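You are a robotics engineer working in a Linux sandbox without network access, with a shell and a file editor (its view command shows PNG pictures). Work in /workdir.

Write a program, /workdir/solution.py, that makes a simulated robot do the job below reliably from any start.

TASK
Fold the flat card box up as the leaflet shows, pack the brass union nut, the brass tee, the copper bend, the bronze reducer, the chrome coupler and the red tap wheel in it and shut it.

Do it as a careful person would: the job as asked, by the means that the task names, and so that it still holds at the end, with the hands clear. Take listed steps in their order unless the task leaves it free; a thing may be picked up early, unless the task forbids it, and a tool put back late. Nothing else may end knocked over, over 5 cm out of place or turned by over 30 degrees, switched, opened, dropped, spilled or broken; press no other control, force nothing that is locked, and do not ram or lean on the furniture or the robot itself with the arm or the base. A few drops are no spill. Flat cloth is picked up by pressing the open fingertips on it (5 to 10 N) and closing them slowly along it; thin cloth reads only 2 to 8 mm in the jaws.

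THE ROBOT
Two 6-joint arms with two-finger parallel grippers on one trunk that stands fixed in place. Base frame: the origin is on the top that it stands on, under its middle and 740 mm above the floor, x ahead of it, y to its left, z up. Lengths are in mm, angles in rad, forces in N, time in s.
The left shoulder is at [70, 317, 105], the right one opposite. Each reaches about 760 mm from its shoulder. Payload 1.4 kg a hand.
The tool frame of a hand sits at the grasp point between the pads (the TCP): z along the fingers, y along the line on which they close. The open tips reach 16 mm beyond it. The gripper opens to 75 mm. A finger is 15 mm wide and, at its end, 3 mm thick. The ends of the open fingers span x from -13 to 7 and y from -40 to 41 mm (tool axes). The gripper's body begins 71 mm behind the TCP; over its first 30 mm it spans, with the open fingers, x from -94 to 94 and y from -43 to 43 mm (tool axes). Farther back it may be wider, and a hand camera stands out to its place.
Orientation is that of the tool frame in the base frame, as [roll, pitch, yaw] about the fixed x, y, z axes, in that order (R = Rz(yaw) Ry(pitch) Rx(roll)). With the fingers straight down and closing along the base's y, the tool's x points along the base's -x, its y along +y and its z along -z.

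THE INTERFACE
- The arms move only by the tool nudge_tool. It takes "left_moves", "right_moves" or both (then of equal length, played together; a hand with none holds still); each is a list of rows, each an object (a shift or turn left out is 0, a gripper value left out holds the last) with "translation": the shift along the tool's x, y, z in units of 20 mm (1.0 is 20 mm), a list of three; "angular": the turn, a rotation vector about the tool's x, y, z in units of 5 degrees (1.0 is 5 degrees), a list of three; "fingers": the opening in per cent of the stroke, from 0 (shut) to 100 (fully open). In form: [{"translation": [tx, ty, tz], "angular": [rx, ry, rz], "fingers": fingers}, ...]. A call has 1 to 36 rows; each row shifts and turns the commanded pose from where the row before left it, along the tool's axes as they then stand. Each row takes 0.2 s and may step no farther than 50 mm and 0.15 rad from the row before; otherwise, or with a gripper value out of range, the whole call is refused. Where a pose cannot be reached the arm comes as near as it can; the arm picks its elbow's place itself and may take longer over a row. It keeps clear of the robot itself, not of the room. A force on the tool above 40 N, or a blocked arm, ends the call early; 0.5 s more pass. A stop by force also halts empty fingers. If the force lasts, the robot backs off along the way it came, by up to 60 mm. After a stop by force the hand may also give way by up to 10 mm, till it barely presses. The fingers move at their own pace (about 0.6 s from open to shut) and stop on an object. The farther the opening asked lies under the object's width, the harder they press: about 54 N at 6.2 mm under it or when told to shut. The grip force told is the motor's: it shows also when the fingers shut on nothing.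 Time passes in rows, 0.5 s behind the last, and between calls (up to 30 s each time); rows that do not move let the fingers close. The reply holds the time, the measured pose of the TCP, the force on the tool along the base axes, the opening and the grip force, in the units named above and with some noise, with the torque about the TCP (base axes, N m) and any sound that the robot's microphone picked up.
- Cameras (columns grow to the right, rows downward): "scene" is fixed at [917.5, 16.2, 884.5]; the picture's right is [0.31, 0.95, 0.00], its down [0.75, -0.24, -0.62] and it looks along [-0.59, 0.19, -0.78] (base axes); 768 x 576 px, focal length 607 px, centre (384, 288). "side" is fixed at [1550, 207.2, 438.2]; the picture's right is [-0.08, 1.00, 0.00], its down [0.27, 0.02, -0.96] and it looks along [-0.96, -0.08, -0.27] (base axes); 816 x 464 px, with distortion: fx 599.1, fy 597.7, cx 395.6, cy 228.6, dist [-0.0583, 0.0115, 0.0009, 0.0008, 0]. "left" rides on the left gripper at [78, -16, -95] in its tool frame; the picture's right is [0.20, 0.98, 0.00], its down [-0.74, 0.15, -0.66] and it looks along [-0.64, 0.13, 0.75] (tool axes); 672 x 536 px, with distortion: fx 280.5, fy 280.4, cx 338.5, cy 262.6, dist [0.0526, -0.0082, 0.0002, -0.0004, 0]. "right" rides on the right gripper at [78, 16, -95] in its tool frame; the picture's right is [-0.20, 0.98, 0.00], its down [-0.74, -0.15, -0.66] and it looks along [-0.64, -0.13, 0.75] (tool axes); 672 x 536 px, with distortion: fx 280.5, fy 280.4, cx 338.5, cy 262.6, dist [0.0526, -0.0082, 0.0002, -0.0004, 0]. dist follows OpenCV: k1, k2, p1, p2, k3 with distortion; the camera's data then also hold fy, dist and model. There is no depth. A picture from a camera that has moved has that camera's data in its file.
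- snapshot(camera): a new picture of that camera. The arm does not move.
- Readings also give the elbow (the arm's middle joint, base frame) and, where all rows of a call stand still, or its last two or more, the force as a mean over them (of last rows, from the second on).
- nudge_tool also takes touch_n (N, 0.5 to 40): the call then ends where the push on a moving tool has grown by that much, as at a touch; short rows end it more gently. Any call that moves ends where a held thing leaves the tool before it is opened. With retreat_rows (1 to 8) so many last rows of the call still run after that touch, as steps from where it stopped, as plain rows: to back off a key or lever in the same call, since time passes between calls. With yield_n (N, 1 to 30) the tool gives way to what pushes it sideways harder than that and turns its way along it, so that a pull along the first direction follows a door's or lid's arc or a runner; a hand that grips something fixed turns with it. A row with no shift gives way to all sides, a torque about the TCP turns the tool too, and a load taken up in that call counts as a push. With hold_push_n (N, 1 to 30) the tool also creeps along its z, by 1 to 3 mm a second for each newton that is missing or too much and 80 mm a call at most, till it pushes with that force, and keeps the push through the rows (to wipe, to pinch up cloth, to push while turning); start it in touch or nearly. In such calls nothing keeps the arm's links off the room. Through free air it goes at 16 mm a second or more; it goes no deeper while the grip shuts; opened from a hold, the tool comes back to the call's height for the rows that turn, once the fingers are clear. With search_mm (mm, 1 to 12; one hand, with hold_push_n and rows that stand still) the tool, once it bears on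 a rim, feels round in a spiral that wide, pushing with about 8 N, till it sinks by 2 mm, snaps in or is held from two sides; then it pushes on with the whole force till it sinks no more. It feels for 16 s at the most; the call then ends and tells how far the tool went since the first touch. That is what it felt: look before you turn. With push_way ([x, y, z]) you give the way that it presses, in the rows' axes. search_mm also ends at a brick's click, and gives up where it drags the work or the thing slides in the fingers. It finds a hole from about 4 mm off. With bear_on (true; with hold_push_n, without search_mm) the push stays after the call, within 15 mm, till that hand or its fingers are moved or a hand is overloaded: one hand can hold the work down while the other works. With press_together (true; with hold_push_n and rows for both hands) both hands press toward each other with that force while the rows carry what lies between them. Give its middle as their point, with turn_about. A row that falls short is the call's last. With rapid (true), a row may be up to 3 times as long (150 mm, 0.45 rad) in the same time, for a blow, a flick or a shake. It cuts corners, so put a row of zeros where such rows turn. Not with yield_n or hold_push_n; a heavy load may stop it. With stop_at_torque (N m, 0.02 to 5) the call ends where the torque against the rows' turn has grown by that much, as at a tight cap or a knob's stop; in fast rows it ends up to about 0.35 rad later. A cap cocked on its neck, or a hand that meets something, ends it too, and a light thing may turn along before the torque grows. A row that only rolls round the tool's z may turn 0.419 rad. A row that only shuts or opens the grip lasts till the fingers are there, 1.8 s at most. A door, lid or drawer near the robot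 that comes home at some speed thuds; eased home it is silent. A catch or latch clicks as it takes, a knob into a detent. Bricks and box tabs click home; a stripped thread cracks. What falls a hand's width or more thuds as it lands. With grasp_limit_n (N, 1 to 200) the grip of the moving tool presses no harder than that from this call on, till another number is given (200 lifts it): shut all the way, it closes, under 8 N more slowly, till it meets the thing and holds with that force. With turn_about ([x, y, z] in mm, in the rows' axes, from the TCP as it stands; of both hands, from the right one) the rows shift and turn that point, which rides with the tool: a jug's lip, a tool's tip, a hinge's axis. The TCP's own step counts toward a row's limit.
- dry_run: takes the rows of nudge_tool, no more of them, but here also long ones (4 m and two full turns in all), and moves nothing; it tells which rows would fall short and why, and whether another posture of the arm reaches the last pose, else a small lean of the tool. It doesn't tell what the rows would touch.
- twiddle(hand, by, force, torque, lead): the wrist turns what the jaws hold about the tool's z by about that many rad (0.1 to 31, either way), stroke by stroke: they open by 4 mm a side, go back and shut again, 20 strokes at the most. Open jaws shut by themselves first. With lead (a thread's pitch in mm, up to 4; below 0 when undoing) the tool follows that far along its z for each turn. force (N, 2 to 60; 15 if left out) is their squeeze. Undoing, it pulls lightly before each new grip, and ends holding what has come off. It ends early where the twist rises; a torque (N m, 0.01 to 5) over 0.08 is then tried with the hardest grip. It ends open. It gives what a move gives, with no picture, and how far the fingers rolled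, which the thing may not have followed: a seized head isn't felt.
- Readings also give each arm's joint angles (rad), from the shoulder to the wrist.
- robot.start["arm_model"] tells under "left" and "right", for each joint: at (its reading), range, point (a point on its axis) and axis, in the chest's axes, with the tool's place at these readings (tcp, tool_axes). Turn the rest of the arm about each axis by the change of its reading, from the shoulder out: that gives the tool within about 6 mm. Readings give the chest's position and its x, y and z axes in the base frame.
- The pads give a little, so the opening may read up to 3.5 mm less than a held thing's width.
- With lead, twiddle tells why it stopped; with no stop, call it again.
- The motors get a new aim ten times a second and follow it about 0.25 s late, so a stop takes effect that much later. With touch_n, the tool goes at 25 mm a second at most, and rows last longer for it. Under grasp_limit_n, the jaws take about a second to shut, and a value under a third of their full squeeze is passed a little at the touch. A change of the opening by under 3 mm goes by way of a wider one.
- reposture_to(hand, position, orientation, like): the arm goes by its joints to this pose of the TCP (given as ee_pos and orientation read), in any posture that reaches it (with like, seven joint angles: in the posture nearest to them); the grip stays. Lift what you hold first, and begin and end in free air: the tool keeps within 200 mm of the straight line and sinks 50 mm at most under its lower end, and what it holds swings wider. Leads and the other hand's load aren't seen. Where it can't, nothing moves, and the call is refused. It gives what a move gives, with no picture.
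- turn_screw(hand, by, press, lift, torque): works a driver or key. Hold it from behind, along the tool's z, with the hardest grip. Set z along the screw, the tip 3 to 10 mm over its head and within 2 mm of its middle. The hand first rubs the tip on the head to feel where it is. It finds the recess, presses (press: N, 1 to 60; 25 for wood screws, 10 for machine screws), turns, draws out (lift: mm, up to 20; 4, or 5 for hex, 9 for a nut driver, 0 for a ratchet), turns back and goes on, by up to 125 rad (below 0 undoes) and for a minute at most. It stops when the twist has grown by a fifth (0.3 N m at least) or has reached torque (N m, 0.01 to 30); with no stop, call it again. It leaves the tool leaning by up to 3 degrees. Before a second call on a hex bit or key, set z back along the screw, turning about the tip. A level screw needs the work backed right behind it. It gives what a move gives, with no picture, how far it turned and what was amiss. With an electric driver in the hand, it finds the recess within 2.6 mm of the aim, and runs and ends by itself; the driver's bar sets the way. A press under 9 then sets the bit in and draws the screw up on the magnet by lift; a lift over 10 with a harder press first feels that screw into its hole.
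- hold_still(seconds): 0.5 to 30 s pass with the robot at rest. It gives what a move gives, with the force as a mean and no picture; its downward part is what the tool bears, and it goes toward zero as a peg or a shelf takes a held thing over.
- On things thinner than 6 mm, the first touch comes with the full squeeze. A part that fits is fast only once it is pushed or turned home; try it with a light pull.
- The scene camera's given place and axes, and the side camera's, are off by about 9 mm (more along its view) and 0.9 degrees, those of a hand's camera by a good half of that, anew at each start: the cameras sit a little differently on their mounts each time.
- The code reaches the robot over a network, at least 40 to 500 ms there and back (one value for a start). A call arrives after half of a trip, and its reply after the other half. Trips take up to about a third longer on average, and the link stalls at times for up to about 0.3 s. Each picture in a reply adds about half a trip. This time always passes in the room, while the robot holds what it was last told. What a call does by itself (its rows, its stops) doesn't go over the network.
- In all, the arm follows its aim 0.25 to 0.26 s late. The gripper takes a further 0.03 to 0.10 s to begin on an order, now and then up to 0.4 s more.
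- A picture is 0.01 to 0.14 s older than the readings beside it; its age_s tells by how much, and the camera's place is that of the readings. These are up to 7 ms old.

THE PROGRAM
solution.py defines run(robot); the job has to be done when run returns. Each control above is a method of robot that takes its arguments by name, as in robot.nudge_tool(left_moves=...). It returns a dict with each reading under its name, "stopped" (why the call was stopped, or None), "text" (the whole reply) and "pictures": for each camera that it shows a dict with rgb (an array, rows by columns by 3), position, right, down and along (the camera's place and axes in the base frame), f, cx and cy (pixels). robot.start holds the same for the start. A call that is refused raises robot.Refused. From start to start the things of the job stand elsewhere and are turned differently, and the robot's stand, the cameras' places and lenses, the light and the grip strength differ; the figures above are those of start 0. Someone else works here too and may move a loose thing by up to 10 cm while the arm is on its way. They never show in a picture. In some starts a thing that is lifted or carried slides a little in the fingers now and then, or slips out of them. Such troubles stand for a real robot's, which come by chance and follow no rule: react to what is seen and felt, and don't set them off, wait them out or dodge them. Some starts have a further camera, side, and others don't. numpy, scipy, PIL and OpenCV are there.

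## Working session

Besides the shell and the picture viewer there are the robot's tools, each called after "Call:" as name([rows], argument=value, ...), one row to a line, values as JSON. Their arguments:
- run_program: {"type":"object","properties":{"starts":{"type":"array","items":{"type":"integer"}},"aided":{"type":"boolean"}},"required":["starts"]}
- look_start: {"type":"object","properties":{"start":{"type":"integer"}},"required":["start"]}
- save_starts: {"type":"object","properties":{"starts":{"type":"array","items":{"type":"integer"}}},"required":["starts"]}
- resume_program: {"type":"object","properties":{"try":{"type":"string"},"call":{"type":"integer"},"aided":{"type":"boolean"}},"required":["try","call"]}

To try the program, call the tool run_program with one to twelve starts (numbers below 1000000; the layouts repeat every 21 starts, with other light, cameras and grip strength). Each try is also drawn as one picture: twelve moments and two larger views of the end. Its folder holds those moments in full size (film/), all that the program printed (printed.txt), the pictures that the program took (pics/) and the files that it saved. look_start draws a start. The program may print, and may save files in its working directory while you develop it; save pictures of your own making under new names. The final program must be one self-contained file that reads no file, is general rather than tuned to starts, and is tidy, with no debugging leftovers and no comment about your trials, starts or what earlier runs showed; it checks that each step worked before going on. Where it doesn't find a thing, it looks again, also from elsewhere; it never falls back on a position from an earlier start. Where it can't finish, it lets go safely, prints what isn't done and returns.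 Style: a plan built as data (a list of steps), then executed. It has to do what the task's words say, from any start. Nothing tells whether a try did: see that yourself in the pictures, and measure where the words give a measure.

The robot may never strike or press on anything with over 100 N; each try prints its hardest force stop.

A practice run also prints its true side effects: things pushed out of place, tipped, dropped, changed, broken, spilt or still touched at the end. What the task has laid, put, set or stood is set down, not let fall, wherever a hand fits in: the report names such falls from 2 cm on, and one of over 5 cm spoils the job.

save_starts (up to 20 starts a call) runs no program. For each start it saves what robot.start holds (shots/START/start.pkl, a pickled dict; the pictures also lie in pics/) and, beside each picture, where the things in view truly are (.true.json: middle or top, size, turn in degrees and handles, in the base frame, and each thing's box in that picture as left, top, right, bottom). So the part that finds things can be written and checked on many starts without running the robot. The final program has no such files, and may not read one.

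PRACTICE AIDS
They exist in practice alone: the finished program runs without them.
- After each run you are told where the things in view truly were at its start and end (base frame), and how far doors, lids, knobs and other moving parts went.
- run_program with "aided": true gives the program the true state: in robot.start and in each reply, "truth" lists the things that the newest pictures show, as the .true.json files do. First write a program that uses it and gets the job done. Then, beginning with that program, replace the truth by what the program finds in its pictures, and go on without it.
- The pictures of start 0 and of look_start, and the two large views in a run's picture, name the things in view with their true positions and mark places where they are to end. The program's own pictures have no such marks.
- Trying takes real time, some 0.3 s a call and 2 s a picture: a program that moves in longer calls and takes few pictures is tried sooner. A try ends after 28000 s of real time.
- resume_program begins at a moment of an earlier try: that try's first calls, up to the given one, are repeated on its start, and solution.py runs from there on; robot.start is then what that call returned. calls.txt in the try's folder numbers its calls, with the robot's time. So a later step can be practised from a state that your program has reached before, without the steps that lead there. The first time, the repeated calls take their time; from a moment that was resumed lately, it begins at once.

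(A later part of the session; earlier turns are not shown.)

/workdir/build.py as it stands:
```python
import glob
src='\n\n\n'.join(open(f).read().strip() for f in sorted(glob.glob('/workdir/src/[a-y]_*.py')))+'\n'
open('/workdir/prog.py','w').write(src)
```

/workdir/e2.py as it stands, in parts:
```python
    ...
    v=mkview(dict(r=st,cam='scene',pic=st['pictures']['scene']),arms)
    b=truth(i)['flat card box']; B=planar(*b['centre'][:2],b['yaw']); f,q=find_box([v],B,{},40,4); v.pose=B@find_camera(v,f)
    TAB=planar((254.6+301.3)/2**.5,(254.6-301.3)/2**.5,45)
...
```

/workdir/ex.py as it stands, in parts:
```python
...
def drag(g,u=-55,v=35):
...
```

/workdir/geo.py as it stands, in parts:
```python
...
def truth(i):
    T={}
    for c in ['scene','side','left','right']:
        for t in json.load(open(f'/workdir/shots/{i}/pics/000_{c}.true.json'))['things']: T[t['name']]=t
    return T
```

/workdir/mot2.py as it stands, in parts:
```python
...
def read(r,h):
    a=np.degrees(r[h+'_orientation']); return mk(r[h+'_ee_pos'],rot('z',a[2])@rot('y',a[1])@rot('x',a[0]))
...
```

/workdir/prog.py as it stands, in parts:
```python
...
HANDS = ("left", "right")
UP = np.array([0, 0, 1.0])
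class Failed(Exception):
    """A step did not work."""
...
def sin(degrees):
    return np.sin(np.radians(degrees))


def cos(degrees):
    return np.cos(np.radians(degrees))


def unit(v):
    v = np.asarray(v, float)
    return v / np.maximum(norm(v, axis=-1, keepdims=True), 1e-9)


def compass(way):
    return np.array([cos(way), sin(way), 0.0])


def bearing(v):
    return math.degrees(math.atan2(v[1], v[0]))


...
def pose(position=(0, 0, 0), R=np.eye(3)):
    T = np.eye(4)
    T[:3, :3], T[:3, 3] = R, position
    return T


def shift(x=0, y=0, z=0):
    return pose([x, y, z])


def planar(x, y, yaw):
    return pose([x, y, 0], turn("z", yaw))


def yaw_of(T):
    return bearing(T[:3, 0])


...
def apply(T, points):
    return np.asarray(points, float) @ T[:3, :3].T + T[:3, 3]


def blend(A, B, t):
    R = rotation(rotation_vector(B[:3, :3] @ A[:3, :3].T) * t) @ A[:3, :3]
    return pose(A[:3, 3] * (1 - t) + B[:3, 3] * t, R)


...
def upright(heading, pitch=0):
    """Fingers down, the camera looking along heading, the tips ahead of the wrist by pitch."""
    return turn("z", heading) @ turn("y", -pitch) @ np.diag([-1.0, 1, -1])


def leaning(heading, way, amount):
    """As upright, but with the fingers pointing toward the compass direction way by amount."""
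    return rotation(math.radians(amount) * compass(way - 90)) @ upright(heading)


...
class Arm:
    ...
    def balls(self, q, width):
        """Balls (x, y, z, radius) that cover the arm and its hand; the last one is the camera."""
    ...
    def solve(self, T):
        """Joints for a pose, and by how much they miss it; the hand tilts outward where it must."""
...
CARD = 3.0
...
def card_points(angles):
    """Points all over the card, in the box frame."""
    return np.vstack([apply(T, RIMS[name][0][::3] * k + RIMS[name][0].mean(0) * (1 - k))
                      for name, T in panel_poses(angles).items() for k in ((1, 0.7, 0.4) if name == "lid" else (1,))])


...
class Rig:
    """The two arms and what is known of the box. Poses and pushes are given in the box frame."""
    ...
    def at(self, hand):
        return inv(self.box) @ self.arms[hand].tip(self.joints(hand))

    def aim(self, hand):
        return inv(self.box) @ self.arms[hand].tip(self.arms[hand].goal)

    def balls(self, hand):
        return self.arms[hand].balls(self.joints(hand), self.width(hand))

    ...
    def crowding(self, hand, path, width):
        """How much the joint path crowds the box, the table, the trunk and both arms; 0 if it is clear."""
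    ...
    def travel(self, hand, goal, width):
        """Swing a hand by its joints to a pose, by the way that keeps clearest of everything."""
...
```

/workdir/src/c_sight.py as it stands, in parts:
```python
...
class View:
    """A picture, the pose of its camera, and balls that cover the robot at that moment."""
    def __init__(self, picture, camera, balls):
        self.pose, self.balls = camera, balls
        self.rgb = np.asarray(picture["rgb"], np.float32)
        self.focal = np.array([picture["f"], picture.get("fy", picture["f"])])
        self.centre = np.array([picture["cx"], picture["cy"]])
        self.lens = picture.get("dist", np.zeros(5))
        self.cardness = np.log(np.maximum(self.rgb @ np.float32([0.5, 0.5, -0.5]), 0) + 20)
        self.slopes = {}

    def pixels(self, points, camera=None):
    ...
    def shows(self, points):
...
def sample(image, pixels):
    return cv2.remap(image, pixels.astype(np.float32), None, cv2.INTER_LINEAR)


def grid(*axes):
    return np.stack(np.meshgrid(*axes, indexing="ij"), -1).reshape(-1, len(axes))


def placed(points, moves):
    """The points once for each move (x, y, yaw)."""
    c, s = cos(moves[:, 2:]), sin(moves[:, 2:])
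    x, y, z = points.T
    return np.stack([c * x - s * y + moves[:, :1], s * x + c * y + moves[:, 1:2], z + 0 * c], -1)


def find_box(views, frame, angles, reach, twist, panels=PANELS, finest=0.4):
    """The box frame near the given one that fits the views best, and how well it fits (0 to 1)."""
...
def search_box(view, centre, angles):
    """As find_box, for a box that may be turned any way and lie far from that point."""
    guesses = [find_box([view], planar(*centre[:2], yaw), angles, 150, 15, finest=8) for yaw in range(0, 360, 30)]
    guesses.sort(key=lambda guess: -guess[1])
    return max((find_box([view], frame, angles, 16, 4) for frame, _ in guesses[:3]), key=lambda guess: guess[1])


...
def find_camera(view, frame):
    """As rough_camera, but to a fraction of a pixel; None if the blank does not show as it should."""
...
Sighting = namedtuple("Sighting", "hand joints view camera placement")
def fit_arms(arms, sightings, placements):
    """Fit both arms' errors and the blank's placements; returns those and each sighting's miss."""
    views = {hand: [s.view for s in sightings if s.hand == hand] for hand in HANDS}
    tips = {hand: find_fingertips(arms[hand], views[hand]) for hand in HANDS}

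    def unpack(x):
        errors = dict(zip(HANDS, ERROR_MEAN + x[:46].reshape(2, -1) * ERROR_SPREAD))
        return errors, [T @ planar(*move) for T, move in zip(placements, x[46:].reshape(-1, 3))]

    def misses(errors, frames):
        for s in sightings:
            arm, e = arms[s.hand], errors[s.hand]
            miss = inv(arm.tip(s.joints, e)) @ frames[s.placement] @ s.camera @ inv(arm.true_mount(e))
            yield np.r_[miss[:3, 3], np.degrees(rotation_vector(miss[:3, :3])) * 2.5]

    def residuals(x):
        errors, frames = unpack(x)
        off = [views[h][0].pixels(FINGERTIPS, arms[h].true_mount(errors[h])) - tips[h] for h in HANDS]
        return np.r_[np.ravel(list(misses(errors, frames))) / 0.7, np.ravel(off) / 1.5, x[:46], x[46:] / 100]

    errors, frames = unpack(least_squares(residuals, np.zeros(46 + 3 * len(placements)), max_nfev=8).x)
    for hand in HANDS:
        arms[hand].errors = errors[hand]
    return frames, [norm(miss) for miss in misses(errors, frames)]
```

View /workdir/v/a.png

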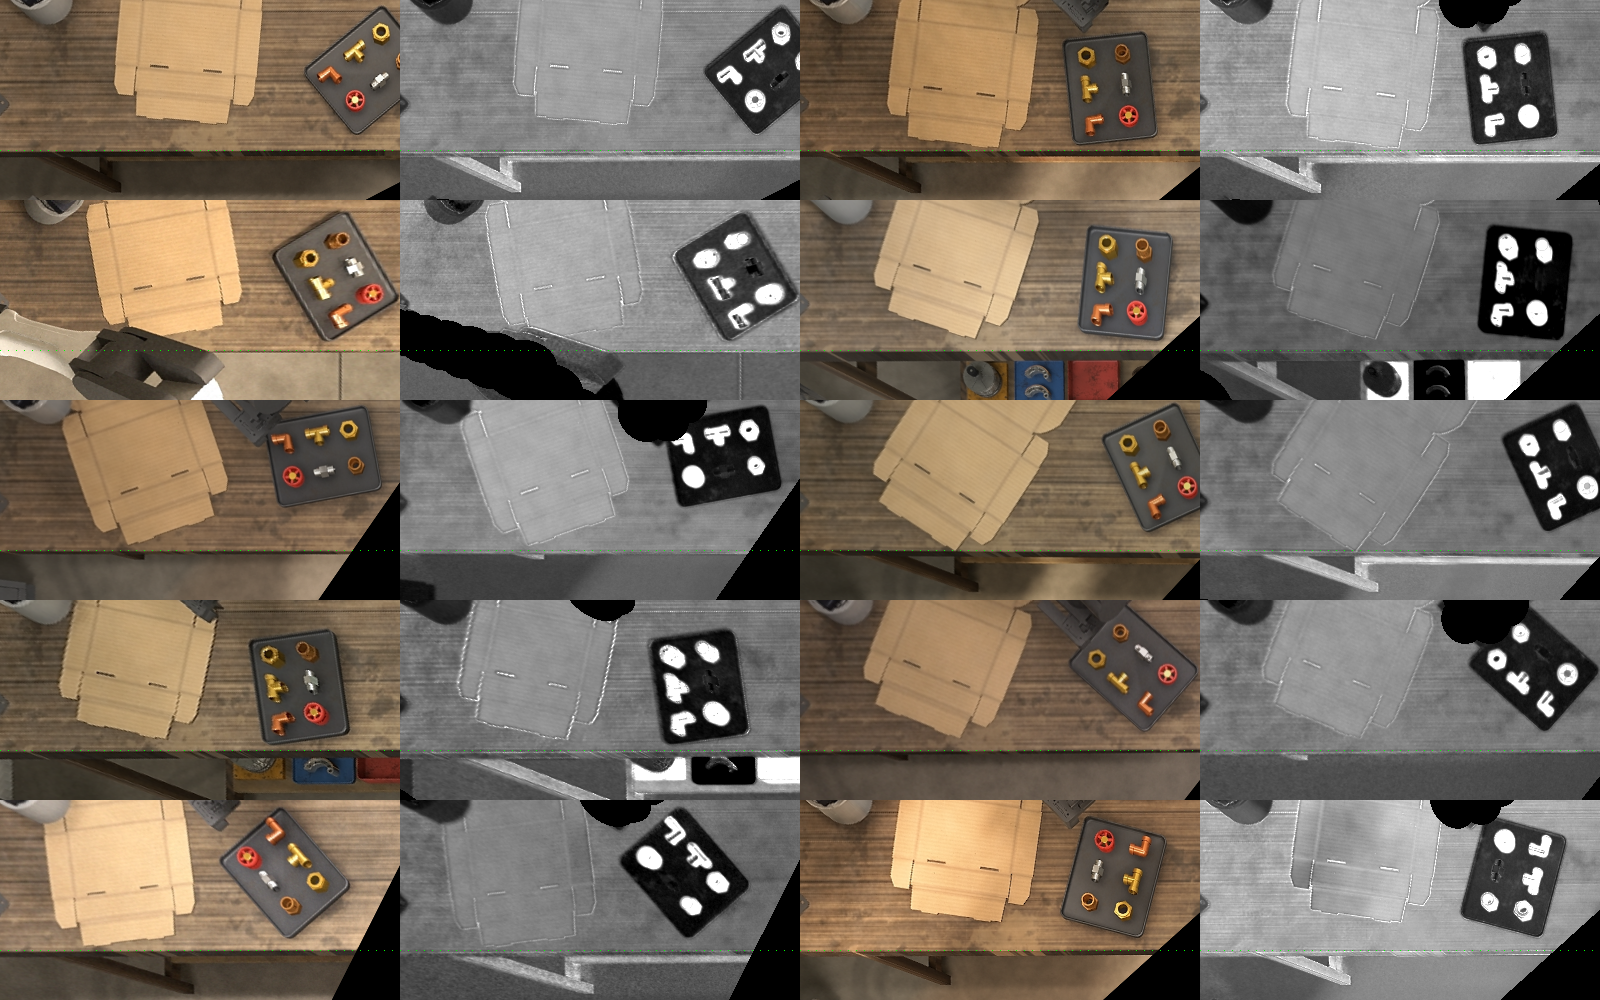

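```bash
cd /workdir; python3 - <<'E'
s=open('src/c_sight.py').read()
s=s.replace('''        self.slopes = {}
''','''        self.warmth = cv2.GaussianBlur(np.log((self.rgb[..., 0] + 8) / (self.rgb[..., 2] + 8)), (0, 0), 1)
        self.slopes = {}
''',1)
s=s.rstrip()+'''


def find_table(views, centre, foot):
    """The table frame, from the line ahead where the warm wood ends; its origin lies abreast of foot."""
    way, distance = 0, 200
    for ways, distances, gap in ((np.arange(-100, 101, 2.0), np.arange(-200, 160, 4.0), 9),
                                 (np.arange(-3, 3.1, 0.2), np.arange(-12, 12.1, 0.5), 2.5)):
        lines = grid(way + ways, distance + distances)
        score = np.zeros(len(lines))
        for view in views:
            spots = [placed(np.c_[np.full(30, side), np.linspace(-280, 280, 30), np.zeros(30)], np.c_[
                centre[:2] + lines[:, 1:] * compass_rows(lines[:, 0]), lines[:, 0]]) for side in (-gap, gap)]
            shown = view.shows(spots[0]) & view.shows(spots[1])
            step = np.subtract(*(sample(view.warmth, view.pixels(p)) for p in spots))
            above = (compass_rows(lines[:, 0]) @ (view.pose[:2, 3] - centre[:2]) < lines[:, 1])
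            score += (np.clip(step, -0.15, 0.15) * shown).sum(1) * above
        way, distance = lines[score.argmax()]
    if score.max() < 1:
        raise Failed("the table's edge is not to be seen")
    table = planar(*(centre + distance * compass(way))[:2], way + 90)
    return table @ shift(x=apply(inv(table), foot)[0])
'''
s=s.replace("compass_rows(lines[:, 0])","outward").replace("        score = np.zeros(len(lines))\n        for view in views:\n            spots = [placed(np.c_[np.full(30, side), np.linspace(-280, 280, 30), np.zeros(30)], np.c_[\n                centre[:2] + lines[:, 1:] * outward, lines[:, 0]]) for side in (-gap, gap)]\n",
"""        outward = np.c_[cos(lines[:, 0]), sin(lines[:, 0])]
        moves = np.c_[centre[:2] + lines[:, 1:] * outward, lines[:, 0]]
        spots = [placed(grid([side], np.linspace(-280, 280, 24), [0]), moves) for side in (-gap, gap)]
        score = np.zeros(len(lines))
        for view in views:
""").replace("above = (outward @ (view.pose[:2, 3] - centre[:2]) < lines[:, 1])","above = outward @ (view.pose[:2, 3] - centre[:2]) < lines[:, 1]")
open('src/c_sight.py','w').write(s)
E
cat > src/f_blank.py <<'E'
# ---------------------------------------------------------------- finding and placing the blank

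# Ways to look at the blank: height of the tips; heading and way of leaning, from the arm's own bearing; lean.
FIRST_LOOKS = [(140, 0, 0, 15), (110, -40, -40, 22), (110, 40, 40, 22)]
CLOSER_LOOKS = [(120, 0, 0, 15), (80, 0, 90, 28), (80, 0, -90, 28), (80, 0, 0, 35), (80, -65, 0, 12), (80, 65, 0, 12)]
AT_EDGE = planar(-55, 29, 0)
PARKING = {"left": (-15, 330), "right": (-25, 330)}


def looking_at(target, R, height):
    """The pose of a hand, turned by R, in which its camera shows the target clear of the fingers."""
    eye, ray = R @ [78, 0, -111], R @ [-sin(24), 0, cos(24)]
    return pose(target - eye - ray * (target[2] - height - eye[2]) / ray[2], R)


def bearing_from(rig, hand, point):
    """The compass direction, in the box frame, in which an arm reaches for that point."""
    return bearing(point - apply(inv(rig.box), rig.arms[hand].foot))


def park(rig, hand, width=75):
    way, radius = PARKING[hand]
    place = rig.arms[hand].foot + radius * compass(way) + 170 * UP
    rig.travel(hand, inv(rig.box) @ pose(place, upright(way, 15)), width)


def search_from_afar(rig):
    """Find the box anywhere in the scene camera's picture."""
    view = rig.view("scene")
    between = (rig.arms["left"].foot + rig.arms["right"].foot) / 2 + [180, 60, 0]
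    frame, quality = search_box(view, between, rig.angles)
    if quality < 0.15:
        raise Failed("the box is not to be seen")
    rig.box = frame
    return view


def take_sightings(rig, looks):
    """Look at the flat blank with both hands, and correct the arms' models and the box frame by it."""
    seen, target = [], np.array([0, 10, 0])
    for hand in HANDS:
        way = bearing_from(rig, hand, target)
        for height, heading, toward, lean in looks:
            goal = looking_at(target, leaning(way + heading, way + toward, lean), height)
            if rig.crowding(hand, [rig.arms[hand].solve(rig.box @ goal)[0]], 75) > 100:
                continue
            rig.travel(hand, goal, 75)
            rig.wait(0.5)
            view = rig.view(hand)
            camera = find_camera(view, rig.box)
            if camera is not None:
                seen.append(Sighting(hand, rig.joints(hand), view, camera, len(rig.placements)))
        park(rig, hand)
    if any(sum(s.hand == hand for s in seen) < 2 for hand in HANDS):
        raise Failed("the hands' cameras do not show the blank")
    errors, frames, misses = fit_arms(rig.arms, rig.sightings + seen, rig.placements + [rig.box])
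    if max(misses) > 3.5:
        raise Failed("the looks at the blank disagree")
    for hand in HANDS:
        rig.arms[hand].errors = errors[hand]
    rig.sightings, rig.placements, rig.box = rig.sightings + seen, frames, frames[-1]
    views = [View.moved(s.view, frames[s.placement] @ s.camera) for s in rig.sightings[:2 * len(FIRST_LOOKS)]]
    rig.table = find_table(views, frames[0][:3, 3], rig.arms["left"].foot)


def find_blank(rig):
    for hand in HANDS:
        start = rig.aim(hand)
        rig.move(**{hand: shift(z=max(185 - start[2, 3], 0)) @ start})
    search_from_afar(rig)
    for hand in HANDS:
        park(rig, hand)
    view = search_from_afar(rig)
    camera = find_camera(view, rig.box)
    take_sightings(rig, FIRST_LOOKS)
    if camera is not None:
        rig.scene = rig.box @ camera


def slide(rig, goal):
    """Press two shut hands on the card and draw it toward a frame, as far as the table bears them."""
    def spot(hand, x, y, frame=np.eye(4)):
        point = apply(frame, [x, y, CARD])
        return pose(point, upright(bearing_from(rig, hand, point), 6))

    def inland(T):
        return (inv(rig.table) @ rig.box @ T)[1, 3]

    y = next((y for y in (50, 20, -15) if norm(apply(rig.box, [-118, y, 0])) > 125), -50)
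    spots = {"left": (118, 50), "right": (-118, y)}
    starts = {hand: spot(hand, *spots[hand]) for hand in HANDS}
    move = inv(rig.box) @ goal
    for share in np.arange(1.15, 0, -0.05):
        ends = {hand: spot(hand, *spots[hand], blend(np.eye(4), move, share)) for hand in HANDS}
        if min(map(inland, ends.values())) > 18:
            break
    for hand in HANDS:
        rig.travel(hand, shift(z=35) @ starts[hand], 0)
    press = -4 * UP
    rig.move(step=15, **{h: [shift(z=3) @ starts[h], (starts[h], press)] for h in HANDS})
    pulls = {h: press + 1.8 * unit((ends[h] - starts[h])[:3, 3]) for h in HANDS}
    rig.move(step=12, **{h: [(starts[h], pulls[h]), (ends[h], pulls[h])] for h in HANDS})
    rig.move(step=15, **{h: [ends[h], shift(z=85) @ ends[h]] for h in HANDS})
    rig.box = rig.box @ blend(np.eye(4), move, 0.8 * share)


def bring_to_edge(rig):
    """Slide the blank till its front hangs over the table's edge, where fingers get under it."""
    for _ in range(7):
        miss = inv(rig.table @ AT_EDGE) @ rig.box
        if abs(miss[0, 3]) < 12 and abs(miss[1, 3]) < 5 and abs(yaw_of(miss)) < 2.5:
            return
        slide(rig, rig.table @ AT_EDGE)
        rig.box, quality = find_box([rig.view(hand) for hand in HANDS], rig.box, rig.angles, 56, 12)
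        if quality < 0.25:
            for hand in HANDS:
                park(rig, hand)
            search_from_afar(rig)
    raise Failed("the blank does not come to the table's edge")


def measure_arms(rig):
    for hand in HANDS:
        park(rig, hand)
    take_sightings(rig, CLOSER_LOOKS)
E
python3 - <<'E'
s=open('/workdir/src/f_blank.py').read()
s=s.replace('''    views = [View.moved(s.view, frames[s.placement] @ s.camera) for s in rig.sightings[:2 * len(FIRST_LOOKS)]]
''','''    for s in rig.sightings:
        s.view.pose = frames[s.placement] @ s.camera
    views = [s.view for s in rig.sightings if s.placement == 0]
''')
open('/workdir/src/f_blank.py','w').write(s)
s=open('/workdir/src/c_sight.py').read()
s=s.replace('''    for hand in HANDS:
        arms[hand].errors = errors[hand]
    return frames, [norm''','''    return errors, frames, [norm''').replace("Fit both arms' errors and the blank's placements; returns those and each sighting's miss.","Both arms' errors and the blank's placements that fit the sightings best, and each sighting's miss.")
open('/workdir/src/c_sight.py','w').write(s)
E
cat > dev.py <<'E'
"development harness: logs views with truth, marks for resume"
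import sys,pickle,time,os,traceback
sys.path.insert(0,'/workdir')
import prog
from prog import *
np.set_printoptions(precision=1,suppress=True,linewidth=200)
NM={'right lid wing':'right wing','left lid wing':'left wing','lid flap':'flap'}
TAB=planar((254.6+301.3)/2**.5,(254.6-301.3)/2**.5,45)
def xy(T): return '(%.1f %.1f %.1f)'%(T[0,3],T[1,3],yaw_of(T))
def ab(n): return 'lid' if n=='lid' else ''.join(w[0] for w in n.split())
class Spy:
    def __init__(s,robot): s.robot=robot; s.start=robot.start; s.Refused=robot.Refused; s.calls=0; s.truth={}; s.known={}; s.t0=time.time()
    def __getattr__(s,n):
        def f(**k):
            r=getattr(s.robot,n)(**k); s.calls+=1; s.last=r
            if n=='snapshot': s.truth={t['name']:t for t in r.get('truth') or []}; s.known.update(s.truth)
            short=[l for l in r['text'].split('\n') if not l.startswith(('left_','right_','chest','clock')) and 'joints allow' not in l and 'so far' not in l] if n!='snapshot' else []
            if short: print('  !!',s.calls,' / '.join(short)[:170])
            return r
        return f
LOG=[]; V=dict(verbose=True)
def truth_line(rig):
    T=rig.robot.truth; b=T.get('flat card box'); o=''
    if b: o='true '+xy(inv(TAB)@planar(*b['centre'][:2],b['yaw']))+(' tilt %d'%b['tilt'] if b.get('tilt') else '')
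    return o+' '+' '.join('%s=%.0f'%(ab(NM.get(n[14:],n[14:])),t['now']) for n,t in T.items() if abs(t.get('now',0))>1.5)
_view=Rig.view
def view(rig,c):
    v=_view(rig,c); p=dict(rig.robot.last['pictures'][c]); p['rgb']=None
    LOG.append(dict(cam=c,pic=p,file=len(LOG),pose=v.pose.copy(),balls=v.balls,box=rig.box.copy(),angles=dict(rig.angles),truth=rig.robot.truth,known=dict(rig.robot.known),r={k:x for k,x in rig.reply.items() if k not in('pictures','truth')},call=rig.robot.calls,step=V.get('step')))
    os.makedirs('views',exist_ok=True); cv2.imwrite('views/%03d.png'%(len(LOG)-1),v.rgb[:,:,::-1].astype(np.uint8))
    if V['verbose']: print('   view',len(LOG)-1,c[0],truth_line(rig))
    return v
Rig.view=view
_play=Rig.play; RES=[]
def play(rig,paths,widths):
    try: _play(rig,paths,widths)
    finally:
        for h in paths:
            a=rig.arms[h]; RES.append(dict(h=h,call=rig.robot.calls,step=V.get('step'),err=np.degrees(rig.joints(h)-a.goal),drag=a.drag.copy(),push=a.push@rig.box[:3,:3],q=a.goal,at=rig.at(h),aim=rig.aim(h),F=np.array(rig.reply[h+'_contact_force'])@rig.box[:3,:3],w=rig.width(h),t=rig.reply['clock']))
Rig.play=play
def wrap_print(name,fmt):
    f=getattr(prog,name)
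    def g(*a,**k):
        t=time.process_time(); r=f(*a,**k)
        if sys._getframe(1).f_code.co_name not in ('search_box','<listcomp>','<genexpr>') or name!='find_box':
            if V['verbose']: print('    ',name,fmt(r,a),'%.1fs'%(time.process_time()-t))
        return r
    setattr(prog,name,g)
def tb(T): return xy(inv(V['rig'].table if V['rig'].table is not None else TAB)@T)
wrap_print('find_box',lambda r,a:tb(r[0])+' q%.2f'%r[1])
wrap_print('search_box',lambda r,a:tb(r[0])+' q%.2f'%r[1])
wrap_print('find_angle',lambda r,a:'%s %.0f q%.2f'%(a[3],*r))
wrap_print('find_table',lambda r,a:xy(inv(TAB)@r))
wrap_print('fit_arms',lambda r,a:' '.join(map(tb,r[1]))+' misses '+str(np.array(r[2])))
MARKS={}
def mark(rig,i):
    d={k:v for k,v in rig.__dict__.items() if k not in('robot','reply','sightings')}
    MARKS[i]=pickle.dumps((d,rig.robot.calls,rig.robot.known)); save()
def save():
    pickle.dump(MARKS,open('marks.pkl','wb')); pickle.dump((LOG,RES),open('log.pkl','wb'))
def setup(robot,resume=None):
    spy=Spy(robot); rig=Rig(spy); V['rig']=rig
    if resume:
        d,spy.calls,spy.known=pickle.loads(pickle.load(open('/workdir/runs/%s/marks.pkl'%resume[0],'rb'))[resume[1]]); rig.__dict__.update(d)
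    return rig
def steps(rig,plan,first=0):
    try:
        for i,(name,action,*args) in enumerate(plan,first):
            V['step']=i; mark(rig,i); print('STEP',i,name,'call',rig.robot.calls,'t %.0f real %.0f'%(rig.reply['clock'],time.time()-rig.robot.t0))
            action(rig,*args)
        mark(rig,i+1); print('END',i+1,'call',rig.robot.calls,'t %.0f real %.0f'%(rig.reply['clock'],time.time()-rig.robot.t0))
    except Exception: traceback.print_exc(file=sys.stdout,limit=-3); save()
E
cat > solution.py <<'E'
import sys; sys.path.insert(0,'/workdir')
from dev import *
def run(robot):
    rig=setup(robot)
    steps(rig,[('find',find_blank),('edge',bring_to_edge),('measure',measure_arms)])
E
cat > dry.py <<'E'
"kinematic stand-in: audits crowding, no pictures"
from prog import *
import prog,pickle,time
from geo import truth
np.set_printoptions(precision=1,suppress=True,linewidth=200)
TAB=planar((254.6+301.3)/2**.5,(254.6-301.3)/2**.5,45)
class R0:
    def __init__(s,i): s.start=pickle.load(open(f'/workdir/shots/{i}/start.pkl','rb'))
class Dry(Rig):
    def __init__(s,i=0):
        Rig.__init__(s,R0(i)); s.w=dict(left=75,right=75); s.rows=0; s.table=TAB; s.out=[]
        b=truth(i)['flat card box']; s.box=planar(*b['centre'][:2],b['yaw']); s.trail=[]
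    def joints(s,h): return s.arms[h].goal
    def width(s,h): return s.w[h]
    def wait(s,t): s.rows+=t*5
    def view(s,c): return None
    def play(s,paths,widths):
        import sys
        n=max(map(len,paths.values())); s.rows+=n+4
        for h,w in widths.items(): s.w[h]=np.resize(w,2)[1]
        who=sys._getframe(1).f_code.co_name; g=dict(other=99,pole=99,own=99,table=99,card=99,tray=99)
        card=apply(s.box,card_points(s.angles))
        for i in range(n):
            for h,p in paths.items(): s.arms[h].goal,s.arms[h].push=p[min(i,len(p)-1)]
            for h in paths:
                b=s.balls(h); o=s.balls(HANDS[h=='left']); c,r=b[2:,:3],b[2:,3]; t=apply(inv(TAB),c)
                for k,v in dict(other=(cdist(c,o[:,:3])-o[:,3]).min(1)-r,pole=norm(c[:,:2],axis=1)-r-np.where(c[:,2]<100,50,25),own=(cdist(c[17:],[s.arms[h].foot+40*UP,*b[:9,:3]])-40).min(1)-r[17:],
                    table=np.hypot(np.minimum(t[:,1],0),np.maximum(t[:,2],0))-r,card=cdist(c,card).min(1)-r,
                    tray=norm(np.maximum(np.c_[87-t[:,0],10-t[:,1],t[:,2]-np.where(t[:,0]>110,24,12)],0),axis=1)-r).items(): g[k]=min(g[k],v.min())
        s.out.append((who,'+'.join(h[0] for h in paths),n,{k:round(v) for k,v in g.items()}))
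    def report(s,lim=dict(other=15,pole=25,own=15,table=-4,card=-99,tray=8)):
        for j,(who,h,n,g) in enumerate(s.out):
            bad={k:v for k,v in g.items() if v<lim[k] or (who=='travel' and k in('card','table') and v<8)}
            if bad: print('   ',j,who,h,n,bad)
        s.out=[]
E
python3 build.py; cat > t.py <<'E'
from dry import *
for i in range(20):
    g=Dry(i); t=time.time(); skipped=[]
    for h in HANDS: g.move(**{h:shift(z=max(185-g.aim(h)[2,3],0))@g.aim(h)})
    for h in HANDS: park(g,h)
    def looks(L):
        target=np.array([0,10,0])
        for hand in HANDS:
            way=bearing_from(g,hand,target)
            for k,(height,heading,toward,lean) in enumerate(L):
                goal=looking_at(target,leaning(way+heading,way+toward,lean),height); q,e=g.arms[hand].solve(g.box@goal)
                if g.crowding(hand,[q],75)>100: skipped.append((hand[0],k)); continue
                if e>3: skipped.append((hand[0],k,round(e)))
                g.travel(hand,goal,75)
            park(g,hand)
    looks(FIRST_LOOKS); slide(g,TAB@AT_EDGE); slide(g,TAB@AT_EDGE)
    if i==0:
        for h in HANDS: park(g,h)
        looks(CLOSER_LOOKS)
    print(i,'t %.0f cpu %.1f'%(g.rows*.2,time.time()-t),skipped); g.report()
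E
python3 t.py
```

```text
0 t 97 cpu 0.7 [('l', 1, 8), ('l', 2, 8)]
    14 move l+r 5 {'tray': -11}
    15 move l+r 23 {'tray': -11}
    19 move l+r 5 {'tray': 3}
    20 move l+r 3 {'tray': 3}
1 t 53 cpu 0.5 []
    14 move l+r 5 {'tray': -11}
    15 move l+r 21 {'tray': -11}
    19 move l+r 5 {'tray': 4}
    20 move l+r 3 {'tray': 4}
2 t 47 cpu 0.4 [('r', 1)]
    13 move l+r 5 {'tray': -7}
    14 move l+r 18 {'tray': -7}
    18 move l+r 5 {'tray': 7}
    19 move l+r 3 {'tray': 7}
3 t 49 cpu 0.4 [('r', 1)]
    13 move l+r 5 {'tray': -7}
    14 move l+r 21 {'tray': -7}
    18 move l+r 5 {'tray': 7}
    19 move l+r 3 {'tray': 7}
4 t 50 cpu 0.4 [('r', 1)]
    13 move l+r 5 {'tray': 0}
    14 move l+r 18 {'tray': 0}
5 t 50 cpu 0.4 [('r', 1)]
    13 move l+r 5 {'tray': -6}
    14 move l+r 19 {'tray': -6}
6 t 50 cpu 0.4 [('r', 1)]
    13 move l+r 5 {'tray': 1}
    14 move l+r 15 {'tray': 1}
    18 move l+r 5 {'tray': 6}
    19 move l+r 8 {'tray': 6}
7 t 49 cpu 0.4 [('r', 1)]
    13 move l+r 5 {'tray': -7}
    14 move l+r 18 {'tray': -7}
    18 move l+r 5 {'tray': 2}
    19 move l+r 6 {'tray': 2}
8 t 50 cpu 0.5 [('r', 1)]
    13 move l+r 5 {'pole': 18, 'tray': -7}
    14 move l+r 18 {'pole': 18, 'tray': -7}
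    15 move l+r 8 {'tray': 3}
    18 move l+r 5 {'tray': -1}
    19 move l+r 10 {'tray': -1}
9 t 50 cpu 0.4 [('r', 1)]
10 t 49 cpu 0.4 [('r', 1)]
    14 move l+r 21 {'tray': 7}
    15 move l+r 8 {'tray': 7}
11 t 49 cpu 0.4 [('r', 1)]
    13 move l+r 5 {'tray': -7}
    14 move l+r 17 {'tray': -7}
12 t 52 cpu 0.5 [('r', 1)]
    13 move l+r 5 {'tray': -7}
    14 move l+r 23 {'tray': -7}
    18 move l+r 5 {'tray': 5}
    19 move l+r 3 {'tray': 5}
13 t 49 cpu 0.4 [('r', 1)]
    13 move l+r 5 {'pole': 21}
    14 move l+r 16 {'pole': 21}
14 t 49 cpu 0.4 [('r', 1)]
15 t 50 cpu 0.4 [('r', 1)]
    13 move l+r 5 {'tray': -7}
    14 move l+r 21 {'tray': -7}
16 t 50 cpu 0.5 [('r', 1)]
    13 move l+r 5 {'pole': 15, 'tray': -2}
    14 move l+r 17 {'pole': 15, 'tray': -2}
    15 move l+r 8 {'tray': 6}
    18 move l+r 5 {'tray': 4}
    19 move l+r 9 {'tray': 4}
17 t 49 cpu 0.4 [('r', 1)]
18 t 51 cpu 0.5 [('r', 1)]
    12 travel r 19 {'pole': 22}
    13 move l+r 5 {'pole': 22, 'tray': -11}
    14 move l+r 23 {'pole': 22, 'tray': -11}
    18 move l+r 5 {'tray': 6}
    19 move l+r 3 {'tray': 6}
19 t 51 cpu 0.4 [('r', 1)]
    13 move l+r 5 {'tray': -7}
    14 move l+r 16 {'tray': -7}
    15 move l+r 8 {'tray': 5}
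    18 move l+r 5 {'tray': 1}
    19 move l+r 9 {'tray': 1}
```

```bash
cd /workdir; sed -i 's/(110, -40, -40, 22)/(110, -5, -60, 25)/; s/upright(bearing_from(rig, hand, point), 6)/upright(bearing_from(rig, hand, point) + 20, 4)/; s/(80, 0, 90, 28), (80, 0, -90, 28)/(80, 0, 65, 30), (80, 0, -65, 30)/' src/f_blank.py; python3 build.py; python3 t.py | grep -v "{'tray': [-0-9]*}"
```

```text
0 t 95 cpu 0.6 []
1 t 52 cpu 0.5 []
2 t 48 cpu 0.4 []
3 t 48 cpu 0.4 [('r', 1)]
4 t 49 cpu 0.4 [('r', 1)]
    13 move l+r 5 {'pole': 22, 'tray': -1}
    14 move l+r 18 {'pole': 22, 'tray': -1}
5 t 49 cpu 0.4 [('r', 1)]
6 t 50 cpu 0.4 [('r', 1)]
7 t 48 cpu 0.4 [('r', 1)]
    13 move l+r 5 {'pole': 22, 'tray': -7}
    14 move l+r 18 {'pole': 22, 'tray': -7}
8 t 49 cpu 0.5 [('r', 1)]
    13 move l+r 5 {'pole': 13, 'tray': -7}
    14 move l+r 18 {'pole': 13, 'tray': -7}
9 t 49 cpu 0.4 [('r', 1)]
    13 move l+r 5 {'pole': 20}
    14 move l+r 18 {'pole': 20, 'tray': 7}
10 t 48 cpu 0.4 [('r', 1)]
11 t 50 cpu 0.4 []
    14 move l+r 5 {'pole': 24, 'tray': -7}
    15 move l+r 17 {'pole': 24, 'tray': -7}
12 t 52 cpu 0.6 []
13 t 49 cpu 0.4 [('r', 1)]
    13 move l+r 5 {'pole': 17}
    14 move l+r 16 {'pole': 17, 'tray': 7}
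14 t 48 cpu 0.4 [('r', 1)]
15 t 51 cpu 0.4 []
16 t 49 cpu 0.4 [('r', 1)]
    13 move l+r 5 {'pole': 11, 'tray': -3}
    14 move l+r 17 {'pole': 11, 'tray': -3}
17 t 48 cpu 0.4 [('r', 1)]
18 t 49 cpu 0.4 [('r', 1)]
    12 travel r 19 {'pole': 17}
    13 move l+r 5 {'pole': 17, 'tray': -11}
    14 move l+r 23 {'pole': 17, 'tray': -11}
19 t 50 cpu 0.4 [('r', 1)]
```

Call:
run_program(starts=[12,10], aided=true)

```text
start 12: the program ran to its end; ended at 42 s after 23 calls; force stops 0; side effects: none; picture: runs/043_start12/film.png
truly, at the start (base frame, mm): flat card box middle [245.0, 79.0, 2.0], turned 12.0 degrees; brass union nut middle [471.0, 332.0, 12.0], turned -20.0 degrees; flat card box inside top [245.0, 81.0, 3.0], turned 12.0 degrees; brass tee middle [529.0, 310.0, 14.0], turned -20.0 degrees; copper bend middle [596.0, 287.0, 13.0], turned -20.0 degrees; bronze reducer middle [495.0, 398.0, 14.0], turned -20.0 degrees; chrome coupler middle [554.0, 377.0, 14.0], turned -20.0 degrees; red tap wheel middle [612.0, 356.0, 13.0], turned -20.0 degrees; pink t-shirt middle [312.0, 496.0, 31.0], its own corners (two of the hem, then the upper outer ends) [[379.0, 426.0, 2.0], [313.0, 468.0, 1.0], [385.0, 569.0, 1.0], [317.0, 393.0, 3.0]], the middle of its top edge [300.0, 590.0, 2.0], 18% lying open; flat card box inner wall middle [276.0, -61.0, 2.0], turned to 0.0 degrees (shut 90.0, open 0.0); flat card box wall top middle [271.0, -36.0, 2.0], turned to -0.0 degrees (shut 90.0, open 0.0); flat card box lid flap middle [190.0, 333.0, 2.0], turned to 0.0 degrees (shut 90.0, open 0.0); flat card box right front ear middle [382.0, 12.0, 2.0], turned to -0.0 degrees (shut 90.0, open 0.0); flat card box front wall middle [265.0, -11.0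, 2.0], turned to -0.0 degrees (shut 90.0, open 0.0); flat card box left front ear middle [149.0, -39.0, 2.0], turned to -0.0 degrees (shut 90.0, open 0.0); flat card box right lid wing middle [313.0, 279.0, 2.0], turned to 0.0 degrees (shut 90.0, open 0.0)
truly, at the end (base frame, mm): flat card box middle [245.0, 79.0, 2.0], turned 12.0 degrees; brass union nut middle [471.0, 332.0, 12.0], turned -20.0 degrees; flat card box inside top [245.0, 81.0, 3.0], turned 12.0 degrees; brass tee middle [529.0, 310.0, 14.0], turned -20.0 degrees; copper bend middle [596.0, 287.0, 13.0], turned -20.0 degrees; bronze reducer middle [495.0, 398.0, 14.0], turned -20.0 degrees; chrome coupler middle [554.0, 377.0, 14.0], turned -20.0 degrees; red tap wheel middle [612.0, 356.0, 13.0], turned -20.0 degrees; flat card box right back ear middle [342.0, 193.0, 2.0], turned to 0.0 degrees (shut 90.0, open 0.0); flat card box right lid wing middle [313.0, 279.0, 2.0], turned to 0.0 degrees (shut 90.0, open 0.0); flat card box right side middle [362.0, 104.0, 2.0], turned to 0.0 degrees (shut 90.0, open 0.0); flat card box back wall middle [226.0, 169.0, 2.0], turned to -0.0 degrees (shut 90.0, open 0.0); flat card box lid middle [208.0, 253.0, 2.0], turned to -0.0 degrees (shut 90.0, open 0.0); flat card box right front ear middle [382.0, 12.0, 2.0], turned to -0.0 degrees (shut 90.0, open 0.0); fittings tray middle [543.0, 347.0, 6.0], turned -20.0 degrees; flat card box lid flap middle [190.0, 333.0, 2.0], turned to 0.0 degrees (shut 90.0, open 0.0)
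truly, parts that move: flat card box inner wall turns from 90 (shut) to 0 (open) degrees: 0 at the start, 0 to 0 on the way, 0 at the end; flat card box wall top turns from 90 (shut) to 0 (open) degrees: -0 at the start, -0 to -0 on the way, -0 at the end; flat card box lid flap turns from 90 (shut) to 0 (open) degrees: 0 at the start, 0 to 0 on the way, 0 at the end; flat card box right front ear turns from 90 (shut) to 0 (open) degrees: -0 at the start, -0 to -0 on the way, -0 at the end; flat card box front wall turns from 90 (shut) to 0 (open) degrees: -0 at the start, -0 to -0 on the way, -0 at the end; flat card box left front ear turns from 90 (shut) to 0 (open) degrees: -0 at the start, -0 to -0 on the way, -0 at the end; flat card box right lid wing turns from 90 (shut) to 0 (open) degrees: 0 at the start, 0 to 0 on the way, 0 at the end; flat card box right side turns from 90 (shut) to 0 (open) degrees: 0 at the start, 0 to 0 on the way, 0 at the end
STEP 0 find call 0 t 0 real 0
   view 0 s true (-25.5 183.9 -33.0) 
     search_box (-53.7 186.6 -32.4) q0.31 2.2s
   view 1 s true (-25.5 183.9 -33.0) 
     search_box (-53.8 185.4 -32.3) q0.33 1.6s
   view 2 l true (-25.5 183.9 -33.0) 
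   view 3 l true (-25.5 183.9 -33.0) 
   view 4 l true (-25.5 183.9 -33.0) 
   view 5 r true (-25.5 183.9 -33.0) 
   view 6 r true (-25.5 183.9 -33.0) 
     fit_arms (-29.6 163.8 -36.7) misses [3.6 4.4 5.6 1.2 1.1] 0.6s
Traceback (most recent call last):
  File "/workdir/dev.py", line 70, in steps
    action(rig,*args)
    ~~~~~~^^^^^^^^^^^
  File "/workdir/prog.py", line 826, in find_blank
    take_sightings(rig, FIRST_LOOKS)
    ~~~~~~~~~~~~~~^^^^^^^^^^^^^^^^^^
  File "/workdir/prog.py", line 807, in take_sightings
    raise Failed("the looks at the blank disagree")
prog.Failed: the looks at the blank disagree

start 10: the program ran to its end; ended at 34 s after 23 calls; force stops 0; side effects: none; picture: runs/043_start10/film.png
truly, at the start (base frame, mm): flat card box middle [214.0, 62.0, 2.0], turned 64.0 degrees; brass union nut middle [478.0, 380.0, 12.0], turned -125.0 degrees; flat card box inside top [213.0, 63.0, 3.0], turned 64.0 degrees; brass tee middle [442.0, 330.0, 14.0], turned -125.0 degrees; copper bend middle [403.0, 271.0, 13.0], turned -125.0 degrees; bronze reducer middle [536.0, 340.0, 14.0], turned -125.0 degrees; chrome coupler middle [501.0, 289.0, 14.0], turned -125.0 degrees; red tap wheel middle [466.0, 238.0, 13.0], turned -125.0 degrees; fittings tray middle [474.0, 307.0, 6.0], turned -125.0 degrees; pink t-shirt middle [291.0, 452.0, 35.0], its own corners (two of the hem, then the upper outer ends) [[344.0, 392.0, 2.0], [278.0, 432.0, 1.0], [349.0, 533.0, 1.0], [282.0, 357.0, 3.0]], the middle of its top edge [263.0, 554.0, 2.0], 17% lying open; flat card box right front ear middle [351.0, 127.0, 2.0], turned to -0.0 degrees (shut 90.0, open 0.0); flat card box right side middle [266.0, 169.0, 2.0], turned to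 0.0 degrees (shut 90.0, open 0.0); flat card box right back ear middle [184.0, 209.0, 2.0], turned to 0.0 degrees (shut 90.0, open 0.0); flat card box left front ear middle [247.0, -86.0, 2.0], turned to -0.0 degrees (shut 90.0, open 0.0); flat card box front wall middle [297.0, 22.0, 2.0], turned to -0.0 degrees (shut 90.0, open 0.0); flat card box wall top middle [320.0, 10.0, 2.0], turned to -0.0 degrees (shut 90.0, open 0.0)
truly, at the end (base frame, mm): flat card box middle [214.0, 62.0, 2.0], turned 64.0 degrees; brass union nut middle [478.0, 380.0, 12.0], turned -125.0 degrees; flat card box inside top [213.0, 63.0, 3.0], turned 64.0 degrees; brass tee middle [442.0, 330.0, 14.0], turned -125.0 degrees; copper bend middle [403.0, 271.0, 13.0], turned -125.0 degrees; bronze reducer middle [536.0, 340.0, 14.0], turned -125.0 degrees; chrome coupler middle [501.0, 289.0, 14.0], turned -125.0 degrees; red tap wheel middle [466.0, 238.0, 13.0], turned -125.0 degrees; flat card box right front ear middle [351.0, 127.0, 2.0], turned to -0.0 degrees (shut 90.0, open 0.0); flat card box right side middle [266.0, 169.0, 2.0], turned to 0.0 degrees (shut 90.0, open 0.0); fittings tray middle [474.0, 307.0, 6.0], turned -125.0 degrees; flat card box right back ear middle [184.0, 209.0, 2.0], turned to 0.0 degrees (shut 90.0, open 0.0); flat card box front wall middle [297.0, 22.0, 2.0], turned to -0.0 degrees (shut 90.0, open 0.0); flat card box wall top middle [320.0, 10.0, 2.0], turned to -0.0 degrees (shut 90.0, open 0.0); flat card box inner wall middle [343.0, -1.0, 2.0], turned to 0.0 degrees (shut 90.0, open 0.0); pink t-shirt middle [291.0, 452.0, 35.0], its own corners (two of the hem, then the upper outer ends) [[344.0, 392.0, 2.0], [278.0, 432.0, 1.0], [349.0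, 533.0, 1.0], [282.0, 357.0, 3.0]], the middle of its top edge [263.0, 554.0, 2.0], 17% lying open
truly, parts that move: flat card box right front ear turns from 90 (shut) to 0 (open) degrees: -0 at the start, -0 to -0 on the way, -0 at the end; flat card box right side turns from 90 (shut) to 0 (open) degrees: 0 at the start, 0 to 0 on the way, 0 at the end; flat card box right back ear turns from 90 (shut) to 0 (open) degrees: 0 at the start, 0 to 0 on the way, 0 at the end; flat card box left front ear turns from 90 (shut) to 0 (open) degrees: -0 at the start, -0 to -0 on the way, -0 at the end; flat card box front wall turns from 90 (shut) to 0 (open) degrees: -0 at the start, -0 to -0 on the way, -0 at the end; flat card box wall top turns from 90 (shut) to 0 (open) degrees: -0 at the start, -0 to -0 on the way, -0 at the end; flat card box inner wall turns from 90 (shut) to 0 (open) degrees: 0 at the start, 0 to 0 on the way, 0 at the end; flat card box back wall turns from 90 (shut) to 0 (open) degrees: -0 at the start, -0 to -0 on the way, -0 at the end
STEP 0 find call 0 t 0 real 0
   view 0 s true (-59.4 193.8 19.0) 
     search_box (-46.7 169.8 19.0) q0.30 1.9s
   view 1 s true (-59.4 193.8 19.0) 
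     search_box (-46.8 170.3 19.2) q0.31 1.5s
   view 2 l true (-59.4 193.8 19.0) 
   view 3 l true (-59.4 193.8 19.0) 
   view 4 l true (-59.4 193.8 19.0) 
   view 5 r true (-59.4 193.8 19.0) 
   view 6 r true (-59.4 193.8 19.0) 
     fit_arms (-43.7 181.1 14.9) misses [4.2 4.4 5.4 2.9 2.9] 0.6s
Traceback (most recent call last):
  File "/workdir/dev.py", line 70, in steps
    action(rig,*args)
    ~~~~~~^^^^^^^^^^^
  File "/workdir/prog.py", line 826, in find_blank
    take_sightings(rig, FIRST_LOOKS)
    ~~~~~~~~~~~~~~^^^^^^^^^^^^^^^^^^
  File "/workdir/prog.py", line 807, in take_sightings
    raise Failed("the looks at the blank disagree")
prog.Failed: the looks at the blank disagree
```

```bash
cd /workdir; ls -d runs/04[3-9]*
```

```text
runs/043_start10
runs/043_start12
```

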